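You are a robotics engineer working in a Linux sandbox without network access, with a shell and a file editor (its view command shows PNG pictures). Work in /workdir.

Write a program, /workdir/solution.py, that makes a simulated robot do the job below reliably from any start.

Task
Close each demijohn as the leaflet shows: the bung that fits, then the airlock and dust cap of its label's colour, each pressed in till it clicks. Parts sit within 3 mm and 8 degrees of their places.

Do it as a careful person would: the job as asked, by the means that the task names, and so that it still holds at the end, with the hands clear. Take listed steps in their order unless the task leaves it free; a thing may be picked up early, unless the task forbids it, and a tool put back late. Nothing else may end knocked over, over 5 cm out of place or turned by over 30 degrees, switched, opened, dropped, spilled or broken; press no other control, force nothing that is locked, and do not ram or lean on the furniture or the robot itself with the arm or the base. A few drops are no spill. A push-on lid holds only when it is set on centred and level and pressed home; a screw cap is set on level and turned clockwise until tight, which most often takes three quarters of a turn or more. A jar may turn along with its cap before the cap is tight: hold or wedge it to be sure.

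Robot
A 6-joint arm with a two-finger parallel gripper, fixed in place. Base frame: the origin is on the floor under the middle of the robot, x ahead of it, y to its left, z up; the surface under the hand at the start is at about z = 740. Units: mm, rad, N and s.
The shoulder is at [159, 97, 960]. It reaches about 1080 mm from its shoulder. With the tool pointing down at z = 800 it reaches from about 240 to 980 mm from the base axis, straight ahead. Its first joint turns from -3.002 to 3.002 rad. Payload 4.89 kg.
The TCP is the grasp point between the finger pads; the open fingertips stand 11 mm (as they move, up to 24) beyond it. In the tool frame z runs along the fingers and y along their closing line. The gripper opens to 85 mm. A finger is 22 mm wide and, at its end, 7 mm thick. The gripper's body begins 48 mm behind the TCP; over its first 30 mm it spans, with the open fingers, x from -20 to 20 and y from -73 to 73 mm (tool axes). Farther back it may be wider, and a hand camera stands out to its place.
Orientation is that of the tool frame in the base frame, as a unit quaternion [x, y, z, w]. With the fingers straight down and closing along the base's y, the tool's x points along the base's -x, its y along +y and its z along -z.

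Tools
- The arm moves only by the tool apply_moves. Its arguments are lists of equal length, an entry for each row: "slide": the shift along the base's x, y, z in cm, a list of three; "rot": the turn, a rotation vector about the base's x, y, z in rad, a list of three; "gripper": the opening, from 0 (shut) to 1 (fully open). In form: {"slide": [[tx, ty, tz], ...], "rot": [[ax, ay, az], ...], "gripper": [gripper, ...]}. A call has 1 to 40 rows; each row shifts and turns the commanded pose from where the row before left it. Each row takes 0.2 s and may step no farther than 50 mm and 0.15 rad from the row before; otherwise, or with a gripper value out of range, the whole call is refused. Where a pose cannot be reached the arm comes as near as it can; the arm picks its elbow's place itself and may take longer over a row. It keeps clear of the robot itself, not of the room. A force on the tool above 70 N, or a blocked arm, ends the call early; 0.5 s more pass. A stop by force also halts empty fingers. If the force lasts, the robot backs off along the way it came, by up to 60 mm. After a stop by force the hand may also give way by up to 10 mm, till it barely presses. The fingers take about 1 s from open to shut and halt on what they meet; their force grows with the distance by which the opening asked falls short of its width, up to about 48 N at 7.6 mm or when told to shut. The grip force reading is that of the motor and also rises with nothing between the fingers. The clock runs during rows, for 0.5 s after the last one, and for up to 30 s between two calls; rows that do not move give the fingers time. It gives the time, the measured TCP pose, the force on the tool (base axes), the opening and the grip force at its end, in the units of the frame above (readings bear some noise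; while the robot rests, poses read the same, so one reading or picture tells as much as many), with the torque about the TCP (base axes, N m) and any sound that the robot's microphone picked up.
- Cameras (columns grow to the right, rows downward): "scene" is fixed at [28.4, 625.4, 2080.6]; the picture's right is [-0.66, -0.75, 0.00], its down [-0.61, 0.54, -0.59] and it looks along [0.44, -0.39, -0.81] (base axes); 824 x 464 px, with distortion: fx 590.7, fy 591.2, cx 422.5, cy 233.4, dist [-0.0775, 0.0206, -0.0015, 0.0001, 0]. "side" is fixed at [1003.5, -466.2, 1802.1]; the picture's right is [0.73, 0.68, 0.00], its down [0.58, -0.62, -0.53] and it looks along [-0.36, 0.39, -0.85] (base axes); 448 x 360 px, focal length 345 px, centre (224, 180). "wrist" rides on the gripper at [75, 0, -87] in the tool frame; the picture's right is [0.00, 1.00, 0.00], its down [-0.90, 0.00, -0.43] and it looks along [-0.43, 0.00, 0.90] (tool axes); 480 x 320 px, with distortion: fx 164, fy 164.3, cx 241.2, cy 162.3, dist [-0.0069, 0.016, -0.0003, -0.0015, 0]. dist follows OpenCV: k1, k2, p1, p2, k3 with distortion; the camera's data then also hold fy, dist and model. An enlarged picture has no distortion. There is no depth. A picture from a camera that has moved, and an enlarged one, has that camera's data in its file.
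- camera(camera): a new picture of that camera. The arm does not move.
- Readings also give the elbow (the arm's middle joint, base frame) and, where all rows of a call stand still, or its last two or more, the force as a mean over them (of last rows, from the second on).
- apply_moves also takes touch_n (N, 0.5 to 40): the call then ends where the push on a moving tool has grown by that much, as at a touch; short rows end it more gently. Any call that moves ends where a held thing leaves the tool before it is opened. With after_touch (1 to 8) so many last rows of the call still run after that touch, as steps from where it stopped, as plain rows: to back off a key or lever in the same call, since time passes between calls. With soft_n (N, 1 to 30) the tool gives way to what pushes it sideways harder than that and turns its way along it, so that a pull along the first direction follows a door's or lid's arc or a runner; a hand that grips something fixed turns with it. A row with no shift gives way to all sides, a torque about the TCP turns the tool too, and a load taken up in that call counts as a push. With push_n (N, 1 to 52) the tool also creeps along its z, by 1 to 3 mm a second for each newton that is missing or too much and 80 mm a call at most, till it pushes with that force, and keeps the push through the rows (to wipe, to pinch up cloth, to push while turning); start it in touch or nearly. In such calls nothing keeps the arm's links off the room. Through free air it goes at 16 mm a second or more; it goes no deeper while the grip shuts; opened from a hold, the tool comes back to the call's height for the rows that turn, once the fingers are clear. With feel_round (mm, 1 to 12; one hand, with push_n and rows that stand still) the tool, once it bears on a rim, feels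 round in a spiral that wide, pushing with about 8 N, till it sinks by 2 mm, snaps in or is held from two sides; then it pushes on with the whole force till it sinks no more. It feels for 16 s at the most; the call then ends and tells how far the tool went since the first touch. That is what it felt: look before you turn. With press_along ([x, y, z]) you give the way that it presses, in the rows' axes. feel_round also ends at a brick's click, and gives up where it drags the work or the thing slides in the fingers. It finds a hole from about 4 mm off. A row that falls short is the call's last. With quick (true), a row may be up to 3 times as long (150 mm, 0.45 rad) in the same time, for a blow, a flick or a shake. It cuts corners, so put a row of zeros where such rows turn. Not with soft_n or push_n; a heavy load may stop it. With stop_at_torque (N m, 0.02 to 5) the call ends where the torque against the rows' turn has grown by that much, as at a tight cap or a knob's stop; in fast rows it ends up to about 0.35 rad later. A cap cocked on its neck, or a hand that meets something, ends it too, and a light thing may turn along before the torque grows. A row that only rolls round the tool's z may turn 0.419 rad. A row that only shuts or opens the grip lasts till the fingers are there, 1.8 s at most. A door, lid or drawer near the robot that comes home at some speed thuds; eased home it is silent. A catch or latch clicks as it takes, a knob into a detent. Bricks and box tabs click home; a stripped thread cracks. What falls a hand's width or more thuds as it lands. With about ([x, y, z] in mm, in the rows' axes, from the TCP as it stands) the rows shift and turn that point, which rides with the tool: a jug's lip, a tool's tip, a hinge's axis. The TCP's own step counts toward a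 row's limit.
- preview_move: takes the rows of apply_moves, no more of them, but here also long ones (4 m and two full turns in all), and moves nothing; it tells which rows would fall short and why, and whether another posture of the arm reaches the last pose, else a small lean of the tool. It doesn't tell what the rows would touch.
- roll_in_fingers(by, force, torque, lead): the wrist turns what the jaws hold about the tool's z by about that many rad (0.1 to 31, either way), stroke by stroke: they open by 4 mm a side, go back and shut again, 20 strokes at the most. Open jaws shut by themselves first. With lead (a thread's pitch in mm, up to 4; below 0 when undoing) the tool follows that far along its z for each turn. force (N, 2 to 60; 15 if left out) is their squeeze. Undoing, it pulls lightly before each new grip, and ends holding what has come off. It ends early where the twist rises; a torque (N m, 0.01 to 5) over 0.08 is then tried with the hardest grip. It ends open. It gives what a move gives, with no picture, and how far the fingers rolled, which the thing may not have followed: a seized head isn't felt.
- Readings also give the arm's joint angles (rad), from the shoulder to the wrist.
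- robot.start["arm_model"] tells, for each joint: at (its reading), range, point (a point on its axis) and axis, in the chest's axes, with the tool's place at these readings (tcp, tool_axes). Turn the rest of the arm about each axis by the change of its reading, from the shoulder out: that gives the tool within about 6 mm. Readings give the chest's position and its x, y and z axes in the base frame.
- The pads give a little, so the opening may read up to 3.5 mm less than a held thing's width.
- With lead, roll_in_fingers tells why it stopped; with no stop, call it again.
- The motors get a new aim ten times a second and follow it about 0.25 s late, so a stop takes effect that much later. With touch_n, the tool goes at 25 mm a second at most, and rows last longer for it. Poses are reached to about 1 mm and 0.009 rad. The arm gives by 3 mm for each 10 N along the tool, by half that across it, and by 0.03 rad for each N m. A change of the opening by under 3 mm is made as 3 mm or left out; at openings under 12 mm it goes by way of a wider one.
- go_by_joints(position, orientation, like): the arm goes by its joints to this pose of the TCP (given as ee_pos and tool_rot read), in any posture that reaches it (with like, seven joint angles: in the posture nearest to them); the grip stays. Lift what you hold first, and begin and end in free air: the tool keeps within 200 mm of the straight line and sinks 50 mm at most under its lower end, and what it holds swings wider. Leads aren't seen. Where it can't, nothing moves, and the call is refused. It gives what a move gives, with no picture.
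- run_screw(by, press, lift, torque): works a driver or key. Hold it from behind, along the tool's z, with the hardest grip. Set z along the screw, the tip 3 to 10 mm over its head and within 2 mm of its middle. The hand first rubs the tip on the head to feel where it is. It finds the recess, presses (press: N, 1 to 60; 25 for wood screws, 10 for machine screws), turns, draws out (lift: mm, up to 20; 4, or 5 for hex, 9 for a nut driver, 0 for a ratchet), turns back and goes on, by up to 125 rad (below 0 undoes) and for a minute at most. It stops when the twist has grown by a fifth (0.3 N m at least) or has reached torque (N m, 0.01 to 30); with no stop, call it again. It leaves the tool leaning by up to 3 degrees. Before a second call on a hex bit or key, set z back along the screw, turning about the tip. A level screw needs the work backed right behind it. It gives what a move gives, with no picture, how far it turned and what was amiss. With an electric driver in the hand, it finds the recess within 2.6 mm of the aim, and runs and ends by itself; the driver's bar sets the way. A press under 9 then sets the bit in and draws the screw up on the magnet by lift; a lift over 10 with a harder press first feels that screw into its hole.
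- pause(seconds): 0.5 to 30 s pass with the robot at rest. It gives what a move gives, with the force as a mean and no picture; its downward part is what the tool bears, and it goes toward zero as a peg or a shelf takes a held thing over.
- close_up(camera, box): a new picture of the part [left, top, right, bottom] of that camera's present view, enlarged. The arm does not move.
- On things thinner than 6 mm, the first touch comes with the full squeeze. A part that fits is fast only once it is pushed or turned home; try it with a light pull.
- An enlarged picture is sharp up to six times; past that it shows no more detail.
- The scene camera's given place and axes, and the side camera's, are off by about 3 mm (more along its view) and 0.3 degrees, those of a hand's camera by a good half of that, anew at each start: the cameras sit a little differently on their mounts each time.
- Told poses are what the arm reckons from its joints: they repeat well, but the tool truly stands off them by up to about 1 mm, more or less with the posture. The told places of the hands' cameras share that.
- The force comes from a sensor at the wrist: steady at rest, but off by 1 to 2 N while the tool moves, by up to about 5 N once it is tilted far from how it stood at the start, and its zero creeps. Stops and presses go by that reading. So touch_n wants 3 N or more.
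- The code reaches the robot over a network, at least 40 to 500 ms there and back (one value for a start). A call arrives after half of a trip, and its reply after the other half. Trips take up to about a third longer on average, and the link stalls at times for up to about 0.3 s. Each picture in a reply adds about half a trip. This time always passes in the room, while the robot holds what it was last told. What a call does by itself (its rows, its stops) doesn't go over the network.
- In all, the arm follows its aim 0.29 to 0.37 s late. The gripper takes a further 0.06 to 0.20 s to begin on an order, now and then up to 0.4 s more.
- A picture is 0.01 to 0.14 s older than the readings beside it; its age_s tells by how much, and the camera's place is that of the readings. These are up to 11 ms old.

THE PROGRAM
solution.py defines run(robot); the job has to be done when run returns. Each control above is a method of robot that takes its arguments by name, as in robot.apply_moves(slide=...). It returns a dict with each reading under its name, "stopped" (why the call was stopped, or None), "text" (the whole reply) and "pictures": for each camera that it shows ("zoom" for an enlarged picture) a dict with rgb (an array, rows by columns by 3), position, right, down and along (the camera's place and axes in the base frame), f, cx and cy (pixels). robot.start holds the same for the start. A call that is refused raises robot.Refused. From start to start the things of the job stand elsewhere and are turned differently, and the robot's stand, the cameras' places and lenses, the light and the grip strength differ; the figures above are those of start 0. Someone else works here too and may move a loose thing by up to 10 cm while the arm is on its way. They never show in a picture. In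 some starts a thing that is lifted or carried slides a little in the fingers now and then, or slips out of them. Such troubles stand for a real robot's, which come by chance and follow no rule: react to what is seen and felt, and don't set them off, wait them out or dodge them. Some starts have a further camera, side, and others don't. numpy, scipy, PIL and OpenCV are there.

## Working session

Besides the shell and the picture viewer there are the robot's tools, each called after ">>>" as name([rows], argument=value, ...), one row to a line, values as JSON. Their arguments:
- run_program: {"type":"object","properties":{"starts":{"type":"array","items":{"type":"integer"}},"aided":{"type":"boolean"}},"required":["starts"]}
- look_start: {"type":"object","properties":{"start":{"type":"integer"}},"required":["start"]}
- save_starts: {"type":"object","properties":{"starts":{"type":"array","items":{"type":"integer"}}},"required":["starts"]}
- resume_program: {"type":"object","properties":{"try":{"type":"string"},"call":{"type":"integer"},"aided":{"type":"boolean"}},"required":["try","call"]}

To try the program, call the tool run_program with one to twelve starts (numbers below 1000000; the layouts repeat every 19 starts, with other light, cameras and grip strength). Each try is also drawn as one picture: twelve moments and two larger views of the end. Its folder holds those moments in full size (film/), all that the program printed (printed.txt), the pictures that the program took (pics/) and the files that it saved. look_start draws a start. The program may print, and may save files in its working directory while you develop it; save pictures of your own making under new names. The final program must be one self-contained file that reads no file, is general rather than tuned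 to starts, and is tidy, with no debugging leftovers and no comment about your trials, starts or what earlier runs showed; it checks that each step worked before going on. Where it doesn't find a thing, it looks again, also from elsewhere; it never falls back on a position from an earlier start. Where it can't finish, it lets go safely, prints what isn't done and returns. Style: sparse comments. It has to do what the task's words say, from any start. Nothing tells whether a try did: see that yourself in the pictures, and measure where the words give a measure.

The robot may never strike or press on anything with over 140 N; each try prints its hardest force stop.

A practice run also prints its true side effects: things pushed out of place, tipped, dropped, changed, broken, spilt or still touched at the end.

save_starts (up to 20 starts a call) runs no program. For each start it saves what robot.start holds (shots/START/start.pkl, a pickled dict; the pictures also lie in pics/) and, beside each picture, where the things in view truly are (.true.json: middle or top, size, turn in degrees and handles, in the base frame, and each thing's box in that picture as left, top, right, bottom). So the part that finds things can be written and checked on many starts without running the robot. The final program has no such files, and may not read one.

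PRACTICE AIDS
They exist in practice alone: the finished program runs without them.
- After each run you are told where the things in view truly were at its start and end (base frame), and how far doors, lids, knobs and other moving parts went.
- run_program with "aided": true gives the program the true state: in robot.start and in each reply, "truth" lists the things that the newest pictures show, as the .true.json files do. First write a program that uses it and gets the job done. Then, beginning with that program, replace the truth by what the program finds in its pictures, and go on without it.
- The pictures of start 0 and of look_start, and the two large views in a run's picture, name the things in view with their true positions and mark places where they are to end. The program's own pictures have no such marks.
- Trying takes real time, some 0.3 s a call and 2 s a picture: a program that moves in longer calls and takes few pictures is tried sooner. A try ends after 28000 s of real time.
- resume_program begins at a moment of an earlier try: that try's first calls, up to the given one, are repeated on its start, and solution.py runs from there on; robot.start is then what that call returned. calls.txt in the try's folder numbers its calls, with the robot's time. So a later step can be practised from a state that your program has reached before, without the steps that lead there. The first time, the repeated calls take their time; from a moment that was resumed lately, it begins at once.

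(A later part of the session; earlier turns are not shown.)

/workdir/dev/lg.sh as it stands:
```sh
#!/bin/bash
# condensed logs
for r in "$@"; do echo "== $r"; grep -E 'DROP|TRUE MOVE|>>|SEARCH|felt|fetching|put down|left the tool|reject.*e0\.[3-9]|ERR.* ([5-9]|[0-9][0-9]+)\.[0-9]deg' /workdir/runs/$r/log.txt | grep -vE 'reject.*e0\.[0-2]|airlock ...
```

```bash
cd /workdir; sed -n 1,270p dev/e_job.py
```

```text
class Job:
    def __init__(self, robot):
        self.robot = robot
        self.parts = make_parts()
        self.room = Room(self.parts)
        self.kinematics = Kinematics(robot.start)
        self.plan = Planner(self.kinematics, self.room)
        self.arm = Arm(robot, self.kinematics)
        self.eyes = Eyes(robot, self.arm)
        self.held, self.hold = None, None
        self.sightings = []     # of the necks: (which one, the tool's orientation, where it seemed to be)

    # Moving

    def travel(self, p, R):
        goal, margin = self.kinematics.inverse(p, R)
        if margin < -0.03:
            raise Trouble("a pose is out of reach")
        load = self.hold.balls(self.held) if self.held else ()
        self.arm.follow(self.plan.route(self.arm.joints, goal, self.arm.gap, load, self.held))

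    def look_from_above(self, spot, height, facing=None):
        """Bring the camera over a spot, or as near to that as the arm reaches."""
        out = unit((spot - self.kinematics.base) * [1, 1, 0])
        bearing = np.arctan2(out[1], out[0])
        poses = []
        for yaw, lean, short in itertools.product(np.radians(np.arange(-165, 166, 15)), np.radians([0, 12, 24, 36]),
                                                  np.arange(0, 0.9, 0.1)):
            R = turn(lean * np.cross(out, UP)) @ turn((bearing + yaw) * UP) @ TOOL_DOWN
            camera = spot + height * (UP - short * out)
            sight = R.T @ unit(spot - camera)
            off_middle = np.hypot(np.arctan2(-sight[0], sight[2]) - 0.14, 0.6 * sight[1])
            if off_middle < 0.33:
                cost = 8 * short + 2 * off_middle + (0 if facing is None else 2 * (lean - R[:, 0] @ facing))
                poses.append((camera - R @ self.eyes.mount, R, cost))
        p, R, cost = (np.array(column) for column in zip(*poses))
        q, clear, margin = self.plan.rate(p, R, np.zeros((1, 3)), FULL_GAP)
        cost = cost + self.plan.penalty(clear - 15, margin) + 0.3 * np.abs(q - self.arm.joints).max(1)
        if not np.isfinite(cost.min()):
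            raise Trouble("there is no place to look from")
        self.arm.fingers(FULL_GAP)
        self.travel(p[np.argmin(cost)], R[np.argmin(cost)])

    def press_pose(self, point, gap, jar=None):
        """A pose with the fingertips straight down on a point."""
        tips = Hold(np.array([0, 0, tip_depth(gap)]), -UP, gap)
        cost, p, R = self.plan.puts(tips, point, UP, jar, self.arm.joints)
        if not np.isfinite(cost):
            raise Trouble("there is no room for the hand")
        return p, R

    # Looking round

    def find_demijohns(self):
        views = [View(picture) for picture in self.robot.start["pictures"].values()]
        base = self.kinematics.base * [1, 1, 0]
        for bearing in (0, 0.9, -0.9, None):
            for middle, along in crate_guesses(views, base, self.room.table):
                try:
                    self.measure_necks(middle, along)
                    return views
                except Trouble as why:
                    print(f"looking again: {why}")
            if bearing is not None:
                self.look_from_above(base + 520 * heading(bearing) + self.room.table * UP, 560)
                views = self.eyes.overviews() + views[-3:] + [self.eyes.wide()]
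        raise Trouble("the demijohns were not found")

    def measure_necks(self, middle, along):
        """Look down each neck; the middle one also with the hand turned round, which shows the camera's error."""
        room, lips = self.room, make_lips()
        room.crate = (middle, along)
        room.jars = [Demijohn(middle + k * NECK_PITCH * along + NECK_HEIGHT * UP) for k in (-1, 0, 1)]
        looks = []
        for i, side in ((0, 1), (1, 1), (1, -1), (2, -1)):
            jar = room.jars[i]
            self.look_from_above(jar.rim, 190, side * along)
            fits = fit_lips(self.eyes.close(jar.rim, 45), lips, jar.rim)
            if not any(found.convincing("lip") for found in fits):
                raise Trouble("no neck is there")
            jar.rim[:2] = max(fits, key=lambda found: found.score).centre[:2]
            looks.append((i, self.arm.R, fits))

        def mismatch(order):
            """A lip of the wrong size fits only at another height than its neighbours."""
            chosen = [fits[order[i]] for i, _, fits in looks]
            return np.ptp([found.centre[2] for found in chosen]) + 20 * sum(not found.convincing("lip") for found in chosen)

        order = min(itertools.permutations(range(3)), key=mismatch)
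        if mismatch(order) > 10:
            raise Trouble("the necks' sizes aren't clear")
        for jar, k in zip(room.jars, order):
            jar.lip = lips[k]
        self.sightings = [(i, R, fits[order[i]].centre) for i, R, fits in looks]
        self.calibrate()

    def calibrate(self, table=None):
        """Solve for the necks' places and the camera's error; its height needs the table's, as felt."""
        rows, values = [np.c_[np.zeros((3, 7)), 0.05 * np.eye(3)]], [np.zeros(3)]
        for i, R, seen in self.sightings:
            rows.append(np.c_[np.eye(3, 2) @ np.eye(6)[2 * i:2 * i + 2], UP, R])
            values.append(seen)
        if table is not None:
            rows.append(100 * np.eye(10)[6:7])
            values.append([100 * (table + NECK_HEIGHT)])
        solution = np.linalg.lstsq(np.vstack(rows), np.concatenate(values), rcond=None)[0]
        room, rims = self.room, np.c_[solution[:6].reshape(3, 2), np.full(3, solution[6])]
        self.eyes.error = solution[7:]
        rise, room.table = solution[6] - NECK_HEIGHT - room.table, solution[6] - NECK_HEIGHT
        room.crate = (rims.mean(0) - NECK_HEIGHT * UP, unit(rims[2] - rims[0]))
        for jar, rim in zip(room.jars, rims):
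            jar.rim = rim
        for point in [part.centre for part in self.parts] + [thing[0] for thing in (room.block, room.leaflet) if thing]:
            if point is not None:
                point[2] += rise

    def feel_table(self):
        arm = self.arm
        for spot in self.free_spots()[:40:10]:
            self.look_from_above(spot, 200)
            if self.is_bare(spot):
                p, R = self.press_pose(spot, 40)
                arm.fingers(40)
                self.travel(p + 30 * UP, R)
                arm.reach(p + 14 * UP)
                touched = not arm.line(p - 12 * UP, step=2, touch_n=4)
                table = arm.p[2] - tip_depth(arm.gap)
                arm.reach(p + 30 * UP, within=4)
                if touched:
                    return self.calibrate(table)
        raise Trouble("the table's top was not felt")

    def is_bare(self, spot):
        view = self.eyes.close(spot, 70)
        patch = grid(spot, 45, 3).reshape(-1, 3)
        patch = patch[view.shows(view.project(patch), 2) & ~self.eyes.behind_hand(patch)]
        holes = [hole for hole in view.holes(spot[2] + 27) if np.linalg.norm(hole - spot) < 75]
        return len(patch) > 300 and view.sample(view.mask("tan"), patch).mean() > 0.93 and not holes

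    def survey_spots(self):
        middle, along = self.room.crate
        along = along * np.sign(along @ (self.arm.p - middle))
        return [middle + a * along + b * self.room.back
                for a, b in ((310, -150), (310, 140), (0, 160), (0, -160), (-310, -150), (-310, 140))]

    def survey(self, views):
        """Look over the table: for what is in the way, the labels and the parts."""
        room = self.room
        room.leaflet = find_leaflet(views, room.crate[0], room.back)
        wides = []
        for spot in self.survey_spots():
            self.look_from_above(spot, 470)
            wides.append(self.eyes.wide())
            room.block = room.block or find_block(wides[-1:], room.table)
            self.spot([part for part in self.parts if part.centre is None], wides[-1])
        views = views + wides + self.eyes.overviews()
        room.leaflet = find_leaflet(views, room.crate[0], room.back)
        room.chart(views)
        for part in self.parts:
            if part.centre is not None and not room.on_map(room.to_edge, part.centre) > 0:
                part.centre = part.last_seen = None
        for jar, colour in zip(room.jars, read_labels(views, room.jars)):
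            jar.colour = colour

    def candidates(self, view, part):
        """Places in a picture where the part might be."""
        room = self.room
        if part.colour == "tan":
            spots = [hole for hole in view.holes(room.table + 2 * part.half)
                     if room.block is None or to_box(hole, *room.block, BLOCK_HALF, 60) > 0]
        else:
            mask = ndimage.binary_opening(view.mask(part.colour))
            spots = [spot for spot, area in view.patches(mask, room.table + 15) if 200 < area < 3500]
        known = part.mistaken + [other.centre for other in self.parts if other is not part and other.centre is not None]
        return [spot for spot in spots if not room.hides(view.position, spot)
                and (room.to_edge is None or room.on_map(room.to_edge, spot) > 0)
                and all(np.linalg.norm((spot - centre)[:2]) > 15 for centre in known)]

    def spot(self, parts, wide):
        """Look closely at whatever might be one of these parts."""
        seen = []
        for part in parts:
            for spot in self.candidates(wide, part)[:5]:
                view = next((view for place, view in seen if np.linalg.norm(place - spot) < 10), None)
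                if view is None:
                    view = self.eyes.close(spot, 55)
                    seen.append((spot, view))
                if self.accept(part, recognise(view, part, spot, self.room.table, self.eyes.behind_hand)):
                    break

    def accept(self, part, found, least_edge=0.34):
        if not found.convincing(part.colour, least_edge) or self.room.distance(found.centre, loose=False) < 0:
            return False
        part.centre, part.axis, part.last_seen = found.centre, found.axis, found.centre
        return True

    def search(self, part):
        """Find a part that isn't where it was: near there, where the fixed cameras hint at it, then everywhere."""
        def places():
            if part.last_seen is not None:
                yield part.last_seen, 400
            for view in self.eyes.overviews():
                yield from ((spot, 330) for spot in self.candidates(view, part)[:3])
            yield from ((spot, 470) for spot in self.survey_spots())
            middle, along = self.room.crate
            for a, b in ((-550, -250), (-550, 150), (-150, 260), (150, 130), (550, -250), (150, -300), (-150, -300)):
                yield middle + a * along + b * self.room.back, 380

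        for spot, height in places():
            try:
                self.look_from_above(np.r_[spot[:2], self.room.table], height)
            except Trouble:
                continue
            wide = self.eyes.wide()
            self.room.block = find_block([wide], self.room.table) or self.room.block
            self.spot([part], wide)
            if part.centre is not None:
                return
        if not part.mistaken:
            raise Lost(f"the {part.name} was not found")
        part.mistaken = []
        self.search(part)

    def locate(self, part):
        """Look at the part from just before the grasp."""
        view = self.eyes.close(part.centre, part.shape.size + 20)
        hidden = self.eyes.behind_hand
        if self.accept(part, fit_resting(view, part, part.centre, part.axis, 3, hidden), 0.3):
            return True
        place, part.centre = part.centre, None
        for spot in self.candidates(view, part)[:2]:
            if self.accept(part, recognise(view, part, spot, self.room.table, hidden)):
                return True
        part.mistaken.append(place)
        return False

    def measure_hold(self):
        """See how the part sits in the fingers."""
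        arm, hold, part = self.arm, self.hold, self.held
        if not self.gripping(part):
            raise Trouble(f"the {part.name} has left the fingers")
        centre, axis = arm.p + arm.R @ hold.centre, arm.R @ hold.axis
        view = self.eyes.close(centre, part.shape.size + 10)

        ray, hinge = unit(centre - view.position), arm.R[:, 1]

        def refit(angle, aside, along, spins):
            shifts = np.array([aside * np.cross(ray, hinge), along * ray, 0.7 * hinge])
            return fit(view, part.shape, centre, turn(angle * hinge) @ axis, shifts, np.outer(spins, hinge), self.eyes.behind_hand)

        best = refit(0, 2, 0.4, [])
        angles = [0] if best.edge > 0.4 else [0, -0.3, 0.3, -0.7, 0.7]
        slid = max((refit(angle, 4, 4, [0.12]) for angle in angles), key=lambda found: found.score)
        if slid.score > best.score + 0.08:
            best = slid
        if not best.convincing(part.colour):
            raise Trouble(f"it isn't clear how the {part.name} sits in the fingers")
        hold.centre, hold.axis = arm.R.T @ (best.centre - arm.p), arm.R.T @ best.axis

    def measure_mouth(self, jar):
        """The middle of the opening that takes the next part."""
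        shape = jar.fitted[-1].shape if jar.fitted else jar.lip
        mouth, top = jar.rim + jar.stack * UP, shape.corners[:, 0].max()
        sunk = mouth[2] - top - shape.half + jar.fitted[-1].sinks if jar.fitted else 0
        view = self.eyes.close(mouth - 5 * UP, 34)
        found = fit(view, shape, mouth - top * UP, UP, np.diag([2, 2, 1.0]),
                    hidden=lambda points: (points[:, 2] < sunk) | self.eyes.behind_hand(points))
        if found.edge < 0.25 or np.linalg.norm(found.centre + top * UP - mouth) > 6:
            raise Trouble(f"the {jar.colour} demijohn's opening doesn't look as it should")
        return found.centre + top * UP
```

```bash
cd /workdir; sed -n 271,540p dev/e_job.py; cat dev/z_spy.py dev/t_common.py dev/show.py dev/ed.py dev/mont.py
```

```text
    # Taking and putting down

    def seat(self, part, jar):
        """Where the part's middle is when it is home."""
        return jar.rim + (jar.stack - part.sinks + part.half) * UP

    def direct_grasp(self, part, jar, grasps):
        """The best grasp from which the part can go straight into its seat: (cost, p, R, hold)."""
        best, put_cost = (np.inf,), {}
        for cost, p, R, hold in grasps:
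            slant = round(np.degrees(np.arctan2(-hold.axis[0], -hold.axis[2])))
            if cost < best[0] and -40 < slant < 100:
                if slant not in put_cost:
                    put_cost[slant] = self.plan.puts(hold, self.seat(part, jar), UP, jar)[0] + 0.012 * max(slant - 60, 0)
                if cost + put_cost[slant] < best[0]:
                    best = (cost + put_cost[slant], p, R, hold)
        return best

    def pick(self, part, jar=None):
        """Take the part; True if the grasp lets it go straight into the jar's seat."""
        arm = self.arm
        for _ in range(5):
            if part.centre is None:
                self.search(part)
            grasps = self.plan.grasps(part, part.shunned)
            if not grasps:
                part.centre = None
                raise Trouble(f"the {part.name} can't be grasped where it lies")
            direct = self.direct_grasp(part, jar, grasps) if jar else (np.inf,)
            straight = direct[0] < grasps[0][0] + 3
            _, p, R, hold = direct if straight else grasps[0]
            part.shunned.append(R)
            self.travel(p - 55 * R[:, 2], R)
            arm.fingers(hold.gap)
            part.shunned.pop()
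            centre, axis = part.centre, part.axis
            if self.locate(part) and np.linalg.norm(part.centre - centre) < 5 and part.axis @ axis > 0.99:
                break
        else:
            raise Trouble(f"the {part.name} doesn't stay in place")
        R = swing(axis, part.axis) @ R
        p = part.centre - R @ hold.centre
        arm.reach(p - 42 * R[:, 2], R)
        arrived = arm.line(p, step=5, touch_n=6) or np.linalg.norm(arm.p - p) < 3
        if arrived:
            hold.centre, hold.axis = arm.R.T @ (part.centre - arm.p) * [1, 0, 1], unit(arm.R.T @ part.axis * [1, 0, 1])
            arm.fingers(0.0 if part.kind == "airlock" else 2 * part.radius - 6)
        if not arrived or not self.gripping(part):
            arm.fingers(hold.gap)
            arm.reach(p - 55 * R[:, 2], within=4)
            part.shunned.append(R)
            raise Trouble(f"the fingers did not get hold of the {part.name}")
        self.held, self.hold = part, hold
        part.centre, part.shunned, part.mistaken = None, [], []
        arm.reach(arm.p - 40 * R[:, 2], within=4)
        return straight

    def gripping(self, part):
        return 2 * part.radius - 5 < self.arm.gap < 2 * part.radius + 4 and self.arm.squeeze > 3

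    def check_hand(self):
        """Notice that the held part is gone, and where it would have fallen."""
        if self.held:
            self.arm.rows(np.zeros((2, 3)), np.zeros((2, 3)))
            if not self.gripping(self.held):
                self.held.last_seen, self.held = self.arm.p, None

    def let_go(self):
        self.held.last_seen, self.held = self.arm.p, None
        self.arm.fingers(self.hold.gap)
        self.arm.reach(self.arm.p - 45 * self.arm.R[:, 2], within=4)

    def free_spots(self):
        """Places on bare table with room for the hand, the handiest first."""
        room = self.room
        spots = grid(room.crate[0], 500, 20).reshape(-1, 3)
        spots = spots[(room.on_map(room.to_edge, spots) > 110) & ((spots - room.crate[0]) @ room.back < 0)]
        space = np.minimum(room.distance(spots + 15 * UP), room.distance(spots + 15 * UP, loose=False) - 40)
        reach = np.linalg.norm((spots - self.kinematics.base)[:, :2], axis=1)
        cost = 150 / np.maximum(space - 35, 1) + np.abs(reach - 540) / 60 + np.linalg.norm(spots - self.arm.p, axis=1) / 300
        cost += np.maximum(580 - np.linalg.norm(spots[:, :2] - MAST, axis=1), 0) / 50
        return spots[np.argsort(cost)]

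    def put_down(self):
        """Set the held part down where, and in such a way that, it is easy to take again."""
        part, arm = self.held, self.arm
        for centre, axis in self.resting_poses(part):
            cost, p, R = self.plan.puts(self.hold, centre, axis, near=arm.joints)
            if cost < 2.5 and self.plan.tips_clear(p, R, self.hold.gap):
                break
        else:
            raise Trouble(f"there is no place to put the {part.name} down")
        self.travel(p + 40 * UP, R)
        with contextlib.suppress(Trouble):
            self.measure_hold()
        level = swing(arm.R @ self.hold.axis, axis) @ arm.R
        if self.plan.tips_clear(centre - level @ self.hold.centre, level, self.hold.gap):
            R = level
        p = centre - R @ self.hold.centre
        arm.reach(p + 30 * UP, R, within=3)
        arm.line(p - 4 * UP, step=3, touch_n=4)
        self.let_go()
        part.centre, part.axis = centre, axis

    def resting_poses(self, part):
        """Middles and axes with which the part could rest on free table, the most useful first."""
        spots = self.free_spots()[:80:5]
        stands = part.kind != "airlock"
        for spot in spots:
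            if stands:
                yield spot + part.half * UP, UP
            inward = unit((self.kinematics.base - spot) * [1, 1, 0])
            for angle in np.radians([0, 30, -30, 60, -60, 90, -90]):
                yield spot + part.radius * UP, turn(angle * UP) @ inward
        if stands:
            yield from ((spot + part.half * UP, -UP) for spot in spots)

    # Fitting

    def insert(self, part, jar):
        """Bring the held part into its seat as far as the fingers allow."""
        arm = self.arm
        for _ in range(4):
            for _ in range(3):
                cost, p, R = self.plan.puts(self.hold, self.seat(part, jar), UP, jar, arm.joints)
                if not np.isfinite(cost):
                    return False
                self.travel(p + (part.sinks + 26) * UP + self.look_offset(R), R)
                self.measure_hold()
                if (arm.R @ self.hold.axis)[2] > 0.9994:
                    break
            mouth = self.measure_mouth(jar)
            foot = self.hold.centre - part.half * self.hold.axis
            arm.reach(mouth + 22 * UP - arm.R @ foot, within=3)
            arm.reach(mouth + 5 * UP - arm.R @ foot, within=0.7)
            arm.line(arm.p - (part.sinks + 8) * UP, step=2, touch_n=12)
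            self.log("depth", part.name, round(mouth[2] - (arm.p + arm.R @ foot)[2], 1), arm.force)
            if mouth[2] - (arm.p + arm.R @ foot)[2] < part.sinks / 2:
                arm.rows(np.zeros((1, 3)), np.zeros((1, 3)), push_n=12, feel_round=4, press_along=[0, 0, -1])
                self.log("felt", round(mouth[2] - (arm.p + arm.R @ foot)[2], 1), arm.force, arm.p + arm.R @ foot - mouth)
            if mouth[2] - (arm.p + arm.R @ foot)[2] > part.sinks / 2:
                return True
            arm.reach(arm.p + 28 * UP, within=4)
        return False

    @staticmethod
    def look_offset(R):
        """A level step aside that shows the camera both the held part and what lies below it."""
        return -unit((R[:, 0] + R[:, 2]) * [1, 1, 0]) * (40 if R[2, 2] < -0.8 else 25)

    def press(self, limit):
        """Push down in steps till a click is heard or the force is reached."""
        arm, clicks = self.arm, self.arm.clicks
        for _ in range(14):
            if arm.clicks > clicks or arm.force[2] > limit or not arm.rows([-3.5 * UP], np.zeros((1, 3))):
                break
        self.log("pressed", arm.p, arm.force, arm.clicks > clicks)

    def press_from_above(self, part, jar):
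        """Press the part home with the fingertips; tells how far it still stands proud."""
        arm = self.arm
        gap = 22.0 if part.kind == "airlock" else 13.0
        p, R = self.press_pose(self.seat(part, jar) + part.half * UP, gap, jar)
        arm.fingers(gap)
        self.travel(p + 24 * UP, R)
        arm.reach(p + 16 * UP)
        arm.line(p - 4 * UP, step=2, touch_n=5)
        self.log("touch top", arm.p - p, arm.force)
        self.press(55)
        proud = arm.p[2] - p[2]
        self.log("top at", arm.p - p)
        arm.reach(p + 25 * UP, within=4)
        return proud

    def mount(self, part, jar):
        """One attempt to bring the part from wherever it is into its seat."""
        arm = self.arm
        if not part.inserted:
            if not (self.held or self.pick(part, jar)):
                return self.put_down()
            part.clicks_before = arm.clicks
            if not self.insert(part, jar):
                return self.put_down()
            if part.kind == "airlock" and arm.clicks == part.clicks_before:
                self.press(40)
            part.inserted = True
            self.let_go()
        if arm.clicks == part.clicks_before:
            self.press_from_above(part, jar)
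        if arm.clicks == part.clicks_before:
            raise Trouble(f"the {part.name} did not click")
        jar.stack += 2 * part.half - part.sinks
        jar.fitted.append(part)
        part.home = True

    def persist(self, part, step, done, attempts=14):
        """Repeat a step till it is done, starting each time from what the hand really holds."""
        for _ in range(attempts):
            try:
                if done():
                    return
                self.check_hand()
                if self.held not in (None, part):
                    self.put_down()
                step()
            except Trouble as why:
                print(f"{part.name}: {why}")
                if isinstance(why, Lost):
                    return

    def awkward(self, part):
        """Whether the demijohns will be in the way of taking the part, once its turn has come."""
        if part.centre is None or part.inserted:
            return False
        stacks = [jar.stack for jar in self.room.jars]
        for jar in self.room.jars:
            jar.stack = STACK_HEIGHTS[part.kind]
        grasps = self.plan.grasps(part)
        for jar, stack in zip(self.room.jars, stacks):
            jar.stack = stack
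        return not grasps or (grasps[0][0] > 2.2 and grasps[0][0] > self.plan.grasps(part)[0][0] + 0.7)

    def fetch(self, part):
        if not self.held:
            self.pick(part)
        self.put_down()

    def work(self):
        self.survey(self.find_demijohns())
        self.feel_table()
        by_size = sorted(self.room.jars, key=lambda jar: -jar.lip.radius)
        jar_of = dict(zip([part for part in self.parts if part.kind == "bung"], by_size))
        jar_of.update({part: jar for part in self.parts for jar in by_size if part.colour == jar.colour})
        for level, kind in enumerate(STACK_HEIGHTS):
            for part in self.parts:
                if part.centre is None and not part.inserted:
                    self.persist(part, lambda: self.search(part), lambda: part.centre is not None, 1)
                if self.awkward(part):
                    self.log("fetching", part.name)
                    self.persist(part, lambda: self.fetch(part), lambda: part.centre is not None and not self.awkward(part), 4)
            todo = [part for part in self.parts if part.kind == kind and len(jar_of[part].fitted) == level]
            for part in sorted(todo, key=lambda part: -np.linalg.norm(jar_of[part].rim - self.kinematics.base)):
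                self.persist(part, lambda: self.mount(part, jar_of[part]), lambda: part.home)

    def finish(self):
        """Put down what is still held and take the hand clear."""
        if self.held:
            self.persist(self.held, lambda: self.held and self.put_down(), lambda: not self.held, 3)
        if self.room.crate is not None and not self.held:
            self.look_from_above(self.room.crate[0] - 200 * self.room.back, 480)


def run(robot):
    job = Job(robot)
    for step in (job.work, job.finish):
        try:
            step()
        except (Trouble, robot.Refused) as why:
            print(f"stopped: {why}")
    left = [part.name for part in job.parts if not part.home]
    print("not done: " + ", ".join(left) if left else "all three demijohns are closed")


import pickle, traceback, time as _time
np.set_printoptions(precision=1, suppress=True, linewidth=170)
_LOG=open('log.txt','w'); _CALLS=open('texts.txt','w'); _print=print
def print(*a):
    _print(*a); _print('>>',*a,file=_LOG,flush=True)
class Spy:
    def __init__(s,robot):
        s.robot=robot; s.start=robot.start; s.Refused=robot.Refused; s.meta=[]; s.tag=None; s.now={}; s.truth={t['name']:t for t in s.start.get('truth',[])}; s.n=0; s.last=s.start; s.job=None; s.drops={}; s.rng=np.random.default_rng(int(_time.time()))
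    def log(s,*a): _print('[%d p%d t%s]'%(s.n,len(s.meta)-1,s.last.get('time')),*a,file=_LOG,flush=True)
    def __getattr__(s,name):
        def f(**kw):
            held=s.job.held
            if DROPS and held and name=='apply_moves' and len(kw['slide'])>12 and len(kw)==3 and s.drops.get(held.name,0)<DROPS:
                s.drops[held.name]=s.drops.get(held.name,0)+1; g=kw['gripper'][0]; k=int(s.rng.integers(4,len(kw['slide'])-4))
                kw=dict(slide=kw['slide'][:k+3],rot=kw['rot'][:k+3],gripper=[g]*k+[0.65]*3); r=s.robot.apply_moves(**kw)
                r=s.robot.apply_moves(slide=[[0,0,0]],rot=[[0,0,0]],gripper=[g]); r['stopped']='forced drop'; s.log('DROP',held.name,k)
            else: r=getattr(s.robot,name)(**kw)
            s.n+=1
            if 'ee_pos' in r: s.last=r
            _print(s.n,name,{k:v for k,v in kw.items() if k not in('slide','rot','gripper')},(len(kw['slide']),np.sum(kw['slide'],0)*10,round(kw['gripper'][-1]*85,1)) if 'slide' in kw else '',' | '.join(l for l in r['text'].split('\n') if not l.startswith(('chest','elbow','joints allow','truth'))) if not r.get('pictures') else '',file=_CALLS,flush=True)
            if r.get('pictures'):
                s.now={t['name']:t for t in r.get('truth',[])}
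                for n,t in s.now.items():
                    old=s.truth.get(n)
                    if old and t['centre'][2]<775 and old['centre'][2]<775 and np.linalg.norm(np.subtract(t['centre'],old['centre']))>5: s.log('TRUE MOVE',n,old['centre'],t['centre'],t['tilt'])
                s.truth.update(s.now)
                pic=list(r['pictures'].values())[0]
                s.meta.append(dict(call=s.n,tag=s.tag,truth=s.now,p=s.last['ee_pos'],quat=s.last['tool_rot'],gap=s.last['finger_gap'],err=s.job.eyes.error.copy(),table=s.job.room.table,pic={**pic,'rgb':cv2.imencode('.png',pic['rgb'])[1]}))
            if r.get('heard') or (r['stopped'] and 'as much as was asked' not in r['stopped']): s.log('HEARD',r.get('heard'),'STOP',r['stopped'],'gap',r.get('finger_gap'),'at',r.get('ee_pos'),'F',r.get('force'))
            return r
        return f
def truth_pose(t):
    y,k=np.radians(t['yaw']),np.radians(t['tilt'])
    return np.array(t['centre']),np.array([np.sin(y)*np.sin(k),-np.cos(y)*np.sin(k),np.cos(k)])
_fit=fit
def fit(*a,**k):
    f=_fit(*a,**k); FITS.append(f); return f
FITS=[]
def fs(f): return 'e%.2f f%.2f s%.2f'%(f.edge,f.fill,f.spill)
_Job=Job
class Job(_Job):
    def __init__(self,robot):
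        spy=Spy(robot); spy.job=self; super().__init__(spy); self.log=spy.log; JOBS.append(self)
    def err(self,part,c,a):
        t=self.robot.now.get(part.name)
        if not t: return ''
        tc,ta=truth_pose(t); return 'ERR %s %.1fdeg'%(c-tc,np.degrees(np.arccos(np.clip(ta@a,-1,1))) if t['tilt']>60 or t['tilt']<1 else abs(np.degrees(np.arccos(min(a[2],1)))-t['tilt']))
    def measure_necks(self,m,a):
        self.robot.tag=('neck',m,a); super().measure_necks(m,a); self.log('necks',[s[2] for s in self.sightings],[j.lip.radius.item() for j in self.room.jars])
    def calibrate(self,table=None):
        super().calibrate(table); self.log('calibrated',self.eyes.error,'table %.1f'%self.room.table,'crate',self.room.crate[0],'pitch',np.linalg.norm(np.diff([j.rim for j in self.room.jars],axis=0),axis=1))
    def survey(self,v):
        self.robot.tag=('wide',); super().survey(v); self.log('survey',[j.colour for j in self.room.jars],'block',self.room.block,'leaflet',self.room.leaflet,'missing',[p.name for p in self.parts if p.centre is None])
    def spot(self,parts,wide):
        self.robot.tag=('far',); super().spot(parts,wide); self.robot.tag=('wide',)
    def is_bare(self,spot):
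        self.robot.tag=('bare',spot); r=super().is_bare(spot); self.log('bare',spot,r); return r
    def accept(self,part,f,*a):
        r=super().accept(part,f,*a); self.log('accept' if r else 'reject',part.name,fs(f),f.centre,f.axis,self.err(part,f.centre,f.axis)); return r
    def search(self,part):
        self.robot.tag=('wide',); self.log('SEARCH',part.name,part.last_seen); super().search(part)
    def locate(self,part):
        self.robot.tag=('locate',part.name,part.centre,part.axis); return super().locate(part)
    def pick(self,part,jar=None):
        r=super().pick(part,jar); self.log('picked',part.name,'straight',r,'hold',self.hold.centre,self.hold.axis,'gap',self.arm.gap,self.arm.squeeze); return r
    def put_down(self):
        self.log('put down',self.held.name); super().put_down()
    def measure_hold(self):
        h,part,arm=self.hold,self.held,self.arm; c,a=h.centre,h.axis; self.robot.tag=('hold',part.name,c,a); n=len(FITS)
        try: super().measure_hold()
        finally: self.log('hold',part.name,[fs(f) for f in FITS[n:]],'moved',h.centre-c,'turned %.1f'%np.degrees(np.arccos(min(a@h.axis,1))),'gap',arm.gap,arm.squeeze,self.err(part,arm.p+arm.R@h.centre,arm.R@h.axis))
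    def measure_mouth(self,jar):
        self.robot.tag=('mouth',jar.fitted[-1].name if jar.fitted else jar.lip.radius.item(),jar.rim+jar.stack*UP)
        try: m=super().measure_mouth(jar); self.log('mouth off',m-jar.rim-jar.stack*UP); return m+MISS*heading(RANDOM.uniform(0,6.3))
        finally: self.log('mouth',fs(FITS[-1]),self.err(jar.fitted[-1],FITS[-1].centre,UP) if jar.fitted else '')
JOBS=[]; MISS=0.0; DROPS=1
_run=run
def run(robot):
    try: _run(robot)
    except Exception: print(traceback.format_exc())
    finally:
        spy=JOBS[0].robot; pickle.dump(spy.meta,open('meta.pkl','wb')); print('calls',spy.n,'pics',len(spy.meta),'cpu %.0f'%_time.process_time())
import pickle,json,time,sys,os
HERE=os.path.dirname(os.path.abspath(__file__))
for f in ('a_geom','b_arm','c_room','d_vision'):
    if os.path.exists(f'{HERE}/{f}.py'): exec(open(f'{HERE}/{f}.py').read())
np.set_printoptions(precision=2,suppress=True,linewidth=150)
F=pickle.load(open(HERE+'/frames.pkl','rb'))
LEAF=[(317,256,.9),(360,206,8.5),(287,207,12.4),(336,180,1.9),(350,221,-7.4),(368,225,-2.8),(277,182,2.9),(319,224,7.3),(266,156,-16.2),(286,227,-2.5),(253,218,-.3),(417,146,1.8),(317,234,10.1),(262,211,18.3),(388,164,-4.4),(310,247,-2),(371,229,2.3),(397,113,.9),(226,184,1)]
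def truth(i):
    d={}
    for c in ['scene','wrist','side']:
        for t in json.load(open(f'{HERE}/../shots/{i}/pics/000_{c}.true.json'))['things']: d[t['name']]=t
    return d
def setup(i):
    s=pickle.load(open(f'{HERE}/../shots/{i}/start.pkl','rb')); K=Kinematics(s)
    parts=make_parts(); room=Room(parts); T=truth(i)
    x,y,a=F[i%19]; u=heading(np.radians(a+90)); v=heading(np.radians(a)); o=np.array([x,y,740.])
    room.crate=(o,u); room.block=(o-310*u-30*v,v); lu,lv,la=LEAF[i%19]; room.leaflet=(o+lu*u+lv*v,heading(np.radians(a+90+la)))
    room.jars=[Demijohn(o+k*125*u+196*UP,colour=c) for k,c in ((1,'red'),(0,'yellow'),(-1,'blue'))]
    for p in parts:
        t=T[p.name]; p.centre=np.array(t['centre']); ya=np.radians(t['yaw'])
        p.axis=UP if t['tilt']<45 else np.array([np.sin(ya),-np.cos(ya),0])
    return s,K,room,parts,o,u,v
def load(run):
    M=pickle.load(open(f'/workdir/runs/{run}/meta.pkl','rb'))
    for m in M:
        m['pic']['rgb']=cv2.imdecode(m['pic']['rgb'],1); m['R']=Rotation.from_quat(m['quat']).as_matrix(); m['p']=np.array(m['p'])
    return M
def truth_pose(t):
    y,k=np.radians(t['yaw']),np.radians(t['tilt'])
    return np.array(t['centre']),np.array([np.sin(y)*np.sin(k),-np.cos(y)*np.sin(k),np.cos(k)])
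def montage(ims,cols,name='m'):
    ims=list(ims)
    while len(ims)%cols: ims.append(ims[0]*0)
    cv2.imwrite(f'/workdir/my/{name}.png',np.vstack([np.hstack(ims[i:i+cols]) for i in range(0,len(ims),cols)]))
def draw(V,shape,f,text='',scale=1,hidden=None):
    im=cv2.resize((V.rgb[...,::-1]*255).astype(np.uint8),None,fx=scale,fy=scale,interpolation=cv2.INTER_CUBIC if scale>1 else cv2.INTER_AREA)
    if f is not None:
        P,_=shape.edges(f.axis,V.position-f.centre); P=P+f.centre
        if hidden: P=P[~hidden(P)]
        for p in V.project(P): cv2.circle(im,tuple(np.round(((p+.5)*scale-.5)*16).astype(int).tolist()),12,(255,0,255),-1,cv2.LINE_AA,4)
        text+=f' e{f.edge:.2f} f{f.fill:.2f} s{f.spill:.2f}'
    cv2.putText(im,text,(4,14),0,0.45,(0,0,0),3); cv2.putText(im,text,(4,14),0,0.45,(255,255,255),1)
    return im
import types
def view(m):
    V=View(m['pic']); V.position=V.position-m['R']@m['err']; return V
def hider(m):
    e=Eyes.__new__(Eyes); e.arm=types.SimpleNamespace(p=m['p'],R=m['R'],gap=m['gap']); e.mount=m['R'].T@(np.array(m['pic']['position'])-m['p']); e.error=m['err']; return e.behind_hand
import sys,pickle,cv2,numpy as np
run=sys.argv[1]; sel=sys.argv[2]; cols=int(sys.argv[3]) if len(sys.argv)>3 else 4; w=int(sys.argv[4]) if len(sys.argv)>4 else 360
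M=pickle.load(open(f'/workdir/runs/{run}/meta.pkl','rb'))
if sel=='list':
    print(' '.join(f"{i}:{m['call']}:{m['tag'][0]}" for i,m in enumerate(M))); sys.exit()
idx=[]
for s in sel.split(','):
    if '-' in s: a,b=s.split('-'); idx+=range(int(a),int(b)+1)
    elif s.isdigit(): idx.append(int(s))
    else: idx+=[i for i,m in enumerate(M) if m['tag'][0]==s]
ims=[]
for i in idx:
    if i>=len(M): continue
    im=cv2.imdecode(M[i]['pic']['rgb'],1)[:,:,::-1]; im=cv2.resize(im,(w,w*2//3),interpolation=cv2.INTER_AREA)
    cv2.putText(im,f"{i}:{M[i]['call']} {M[i]['tag'][0]}",(4,14),0,0.45,(255,0,255),1); ims.append(im)
while len(ims)%cols: ims.append(ims[0]*0)
cv2.imwrite('/workdir/my/m.png',np.vstack([np.hstack(ims[i:i+cols]) for i in range(0,len(ims),cols)]))
def sub(f,a,b):
    s=open('/workdir/dev/'+f).read(); assert s.count(a)==1,(f,s.count(a),a); open('/workdir/dev/'+f,'w').write(s.replace(a,b))
import sys,cv2,numpy as np
out,cols,w=sys.argv[1],int(sys.argv[2]),int(sys.argv[3])
ims=[]
for f in sys.argv[4:]:
    im=cv2.imread(f)
    if im is None: continue
    im=cv2.resize(im,(w,int(im.shape[0]*w/im.shape[1])),interpolation=cv2.INTER_AREA)
    cv2.putText(im,f.split('/')[-1][:-4],(4,14),0,0.45,(255,0,255),1)
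    ims.append(im)
h=max(i.shape[0] for i in ims)
ims=[np.pad(i,((0,h-i.shape[0]),(0,0),(0,0))) for i in ims]
while len(ims)%cols: ims.append(ims[0]*0)
cv2.imwrite(out,np.vstack([np.hstack(ims[i:i+cols]) for i in range(0,len(ims),cols)]))
```

```bash
cd /workdir; cp dev/z_spy.py /tmp/z_spy_bak.py; W=190 dev/lg.sh 014_start0 | head -90
```

```text
== 014_start0
[17 p10 t43.8] accept rubber bung e0.45 f0.33 s0.12 [884.9 711.1 764.4] [ 0. -1.  0.] ERR [308.9 698.1   9.4] 89.7deg
[19 p12 t43.8] reject silicone bung e0.33 f0.61 s0.28 [1009.9  707.4  756.9] [-0.9  0.3 -0. ] ERR [439.9 601.4   1.9] 90.3deg
[23 p15 t56.0] reject silicone bung e0.31 f0.52 s0.28 [1255.6   92.3  757.8] [ 0.3 -1.   0. ] ERR [685.6 -13.7   2.8] 89.6deg
[43 p26 t110.7] fetching rubber bung
>> rubber bung: the rubber bung can't be grasped where it lies
[43 p26 t110.7] SEARCH rubber bung [884.9 711.1 761.8]
[62 p33 t163.0] put down rubber bung
[62 p33 t163.0] DROP rubber bung 14
>> rubber bung: the move was stopped (forced drop)
[64 p33 t170.5] SEARCH rubber bung [420.  389.4 821. ]
[75 p36 t192.4] put down rubber bung
[77 p37 t198.3] hold rubber bung ['e0.40 f0.87 s0.01', 'e0.45 f0.93 s0.00', 'e0.45 f0.90 s0.01', 'e0.46 f0.90 s0.01', 'e0.32 f0.93 s0.02', 'e0.25 f0.90 s0.01'] moved [-2.2 -0.1  3.6] turned 
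[88 p38 t227.0] DROP silicone bung 9
>> silicone bung: the move was stopped (forced drop)
[90 p38 t233.7] SEARCH silicone bung [ 674.5  -23.5 1010.9]
[93 p38 t238.6] TRUE MOVE silicone bung [570.0, 106.0, 755.0] [517.0, -11.0, 754.0] 90
[98 p43 t246.7] reject silicone bung e0.42 f0.83 s0.44 [1096.7 -631.6  755.5] [ 0.2 -1.  -0. ] ERR [ 579.7 -620.6    1.5] 34.7deg
[100 p45 t246.7] reject silicone bung e0.30 f0.53 s0.25 [ 871.8 -808.7  755.4] [-0.   0.9 -0.4] ERR [ 354.8 -797.7    1.4] 149.1deg
[105 p49 t262.9] accept silicone bung e0.36 f0.89 s0.32 [1069.4 -663.5  756.1] [ 0.7  0.7 -0. ] ERR [ 552.4 -652.5    2.1] 161.6deg
>> silicone bung: the silicone bung can't be grasped where it lies
[105 p49 t262.9] SEARCH silicone bung [1069.4 -663.5  756.1]
>> silicone bung: the silicone bung can't be grasped where it lies
[109 p52 t272.9] SEARCH silicone bung [1072.5 -651.   755.8]
[113 p55 t282.4] accept silicone bung e0.36 f0.84 s0.19 [1072.7 -652.7  755. ] [-0.5 -0.9 -0. ] ERR [ 555.7 -641.7    1. ] 6.4deg
>> silicone bung: the silicone bung can't be grasped where it lies
[113 p55 t282.4] SEARCH silicone bung [1072.7 -652.7  755. ]
[117 p58 t292.1] accept silicone bung e0.34 f0.83 s0.21 [1073.4 -653.3  755.4] [-0.5 -0.9 -0. ] ERR [ 556.4 -642.3    1.4] 6.6deg
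>> silicone bung: the silicone bung can't be grasped where it lies
[117 p58 t292.1] SEARCH silicone bung [1073.4 -653.3  755.4]
[121 p61 t301.7] reject silicone bung e0.33 f0.77 s0.24 [1070.7 -656.7  754.6] [ 0.8 -0.4  0.5] ERR [ 553.7 -645.7    0.6] 89.3deg
[122 p62 t301.7] accept silicone bung e0.39 f0.88 s0.24 [1017.9 -731.6  755.5] [-0.8 -0.6 -0. ] ERR [ 500.9 -720.6    1.5] 33.1deg
>> silicone bung: the silicone bung can't be grasped where it lies
[122 p62 t301.7] SEARCH silicone bung [1017.9 -731.6  755.5]
[126 p65 t315.0] accept silicone bung e0.38 f0.80 s0.25 [1075.9 -647.8  755.7] [ 0.8 -0.4  0.5] ERR [ 558.9 -636.8    1.7] 86.3deg
>> silicone bung: the silicone bung can't be grasped where it lies
[126 p65 t315.0] SEARCH silicone bung [1075.9 -647.8  755.7]
[130 p68 t324.6] accept silicone bung e0.36 f0.83 s0.22 [1071.9 -653.2  755.2] [-0.5 -0.9 -0. ] ERR [ 554.9 -642.2    1.2] 8.0deg
>> silicone bung: the silicone bung can't be grasped where it lies
[130 p68 t324.6] SEARCH silicone bung [1071.9 -653.2  755.2]
[135 p72 t334.0] accept silicone bung e0.36 f0.83 s0.24 [1018.6 -731.5  755.2] [-0.8 -0.6 -0. ] ERR [ 501.6 -720.5    1.2] 32.8deg
>> silicone bung: the silicone bung can't be grasped where it lies
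[135 p72 t334.0] SEARCH silicone bung [1018.6 -731.5  755.2]
[139 p75 t345.6] accept silicone bung e0.36 f0.92 s0.26 [1077.  -646.3  755.4] [ 0.8 -0.4  0.4] ERR [ 560.  -635.3    1.4] 88.7deg
>> silicone bung: the silicone bung can't be grasped where it lies
[139 p75 t345.6] SEARCH silicone bung [1077.  -646.3  755.4]
[143 p78 t354.6] accept silicone bung e0.35 f0.80 s0.19 [1072.3 -653.7  755.1] [-0.5 -0.9 -0. ] ERR [ 555.3 -642.7    1.1] 8.4deg
>> silicone bung: the silicone bung can't be grasped where it lies
[143 p78 t354.6] SEARCH silicone bung [1072.3 -653.7  755.1]
[154 p87 t380.6] accept silicone bung e0.35 f0.84 s0.33 [1077.3 -655.7  755.3] [ 0.4  0.9 -0. ] ERR [ 560.3 -644.7    1.3] 179.1deg
>> silicone bung: the silicone bung can't be grasped where it lies
[154 p87 t380.6] SEARCH silicone bung [1077.3 -655.7  755.3]
[158 p90 t386.6] accept silicone bung e0.36 f0.86 s0.17 [1071.6 -652.2  755.3] [-0.5 -0.9 -0. ] ERR [ 554.6 -641.2    1.3] 6.7deg
>> silicone bung: the silicone bung can't be grasped where it lies
[158 p90 t386.6] SEARCH silicone bung [1071.6 -652.2  755.3]
[163 p94 t395.5] accept silicone bung e0.36 f0.86 s0.24 [1016.7 -729.3  755.4] [-0.8 -0.6  0. ] ERR [ 499.7 -718.3    1.4] 32.9deg
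>> silicone bung: the silicone bung can't be grasped where it lies
[166 p95 t417.5] accept rubber bung e0.50 f0.92 s0.00 [398.5 436.7 759.3] [ 0.4 -0.9 -0. ] ERR [-0.5  0.7  0.3] 179.6deg
[168 p96 t420.3] accept rubber bung e0.49 f0.90 s0.00 [398.7 436.9 758.8] [ 0.4 -0.9  0. ] ERR [-0.3  0.9 -0.2] 179.5deg
[179 p98 t449.9] felt 8.5 [-0.6  1.1  8.1] [ 4.1  0.3 -8.5]
[199 p99 t495.7] DROP cork bung 9
>> cork bung: the move was stopped (forced drop)
[201 p99 t502.3] SEARCH cork bung [ 726.6  -24.5 1016.5]
[204 p99 t507.6] TRUE MOVE cork bung [806.0, 86.0, 755.0] [982.0, 37.0, 755.0] 180
[222 p108 t547.4] put down cork bung
[225 p109 t557.7] hold cork bung ['e0.46 f0.92 s0.63', 'e0.46 f0.90 s0.57'] moved [-1.  -0.1 -0.3] turned 0.0 gap 34.0 27.5 ERR [ 0.1 -0.6 -0. ] 179.0deg
[231 p110 t573.7] accept cork bung e0.50 f1.00 s1.00 [397.7 435.7 756.9] [ 0.8 -0.6 -0.1] ERR [-1.3  1.7  0.9] 177.0deg
[233 p111 t576.5] accept cork bung e0.39 f1.00 s1.00 [396.7 436.6 756.3] [ 0.8 -0.6 -0.1] ERR [-2.3  2.6  0.3] 174.2deg
[249 p114 t613.5] felt 7.8 [ 1.8 -0.9  8.9] [ 3.4 -1.7 -7.8]
[261 p114 t637.9] SEARCH silicone bung [1016.7 -729.3  755.4]
[266 p117 t647.1] reject silicone bung e0.31 f0.85 s0.27 [1078.1 -645.2  755.3] [ 0.8 -0.3  0.5] ERR [ 561.1 -634.2    1.3] 90.0deg
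[267 p118 t647.1] reject silicone bung e0.33 f0.79 s0.23 [1022.4 -719.9  755.6] [-0.5 -0.9 -0. ] ERR [ 505.4 -708.9    1.6] 8.7deg
[272 p122 t661.1] accept silicone bung e0.35 f0.89 s0.34 [1077.6 -655.7  754.9] [0.4 0.9 0. ] ERR [ 560.6 -644.7    0.9] 179.3deg
[272 p122 t661.1] fetching silicone bung
>> silicone bung: the silicone bung can't be grasped where it lies
[272 p122 t661.1] SEARCH silicone bung [1077.6 -655.7  754.9]
[275 p124 t667.2] reject silicone bung e0.31 f0.97 s0.68 [1194.9 -399.5  755.6] [ 0.4 -0.9 -0. ] ERR [ 677.9 -388.5    1.6] 47.2deg
[276 p125 t667.2] accept silicone bung e0.34 f0.80 s0.17 [1071.3 -651.9  755.4] [-0.5 -0.9 -0. ] ERR [ 554.3 -640.9    1.4] 6.4deg
>> silicone bung: the silicone bung can't be grasped where it lies
[276 p125 t667.2] SEARCH silicone bung [1071.3 -651.9  755.4]
[280 p128 t676.4] accept silicone bung e0.35 f0.86 s0.17 [1073.7 -653.1  755.3] [-0.5 -0.9 -0. ] ERR [ 556.7 -642.1    1.3] 6.8deg
>> silicone bung: the silicone bung can't be grasped where it lies
[280 p128 t676.4] SEARCH silicone bung [1073.7 -653.1  755.3]
[285 p132 t685.4] accept silicone bung e0.38 f0.86 s0.17 [1018.3 -732.   755.2] [-0.8 -0.6  0. ] ERR [ 501.3 -721.     1.2] 32.9deg
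>> silicone bung: the silicone bung can't be grasped where it lies
[292 p133 t711.9] DROP red airlock 9
>> red airlock: the move was stopped (forced drop)
[294 p133 t718.7] SEARCH red airlock [852.3 -10.3 952.2]
[297 p133 t724.8] TRUE MOVE red airlock [931.0, -111.0, 756.0] [985.0, -101.0, 756.0] 90
[305 p136 t743.2] put down red airlock
```

```bash
cd /workdir; python3 dev/show.py 014_start0 39-58 4 400; ls runs/014_start0 runs/014_start0/film
```

```text
runs/014_start0:
calls.txt
film
film.png
log.txt
meta.pkl
pics
printed.txt
solution.py
texts.txt

runs/014_start0/film:
00_0s.png
01_49s.png
02_99s.png
03_143s.png
04_205s.png
05_292s.png
06_450s.png
07_597s.png
08_739s.png
09_864s.png
10_1069s.png
11_1216s.png
```

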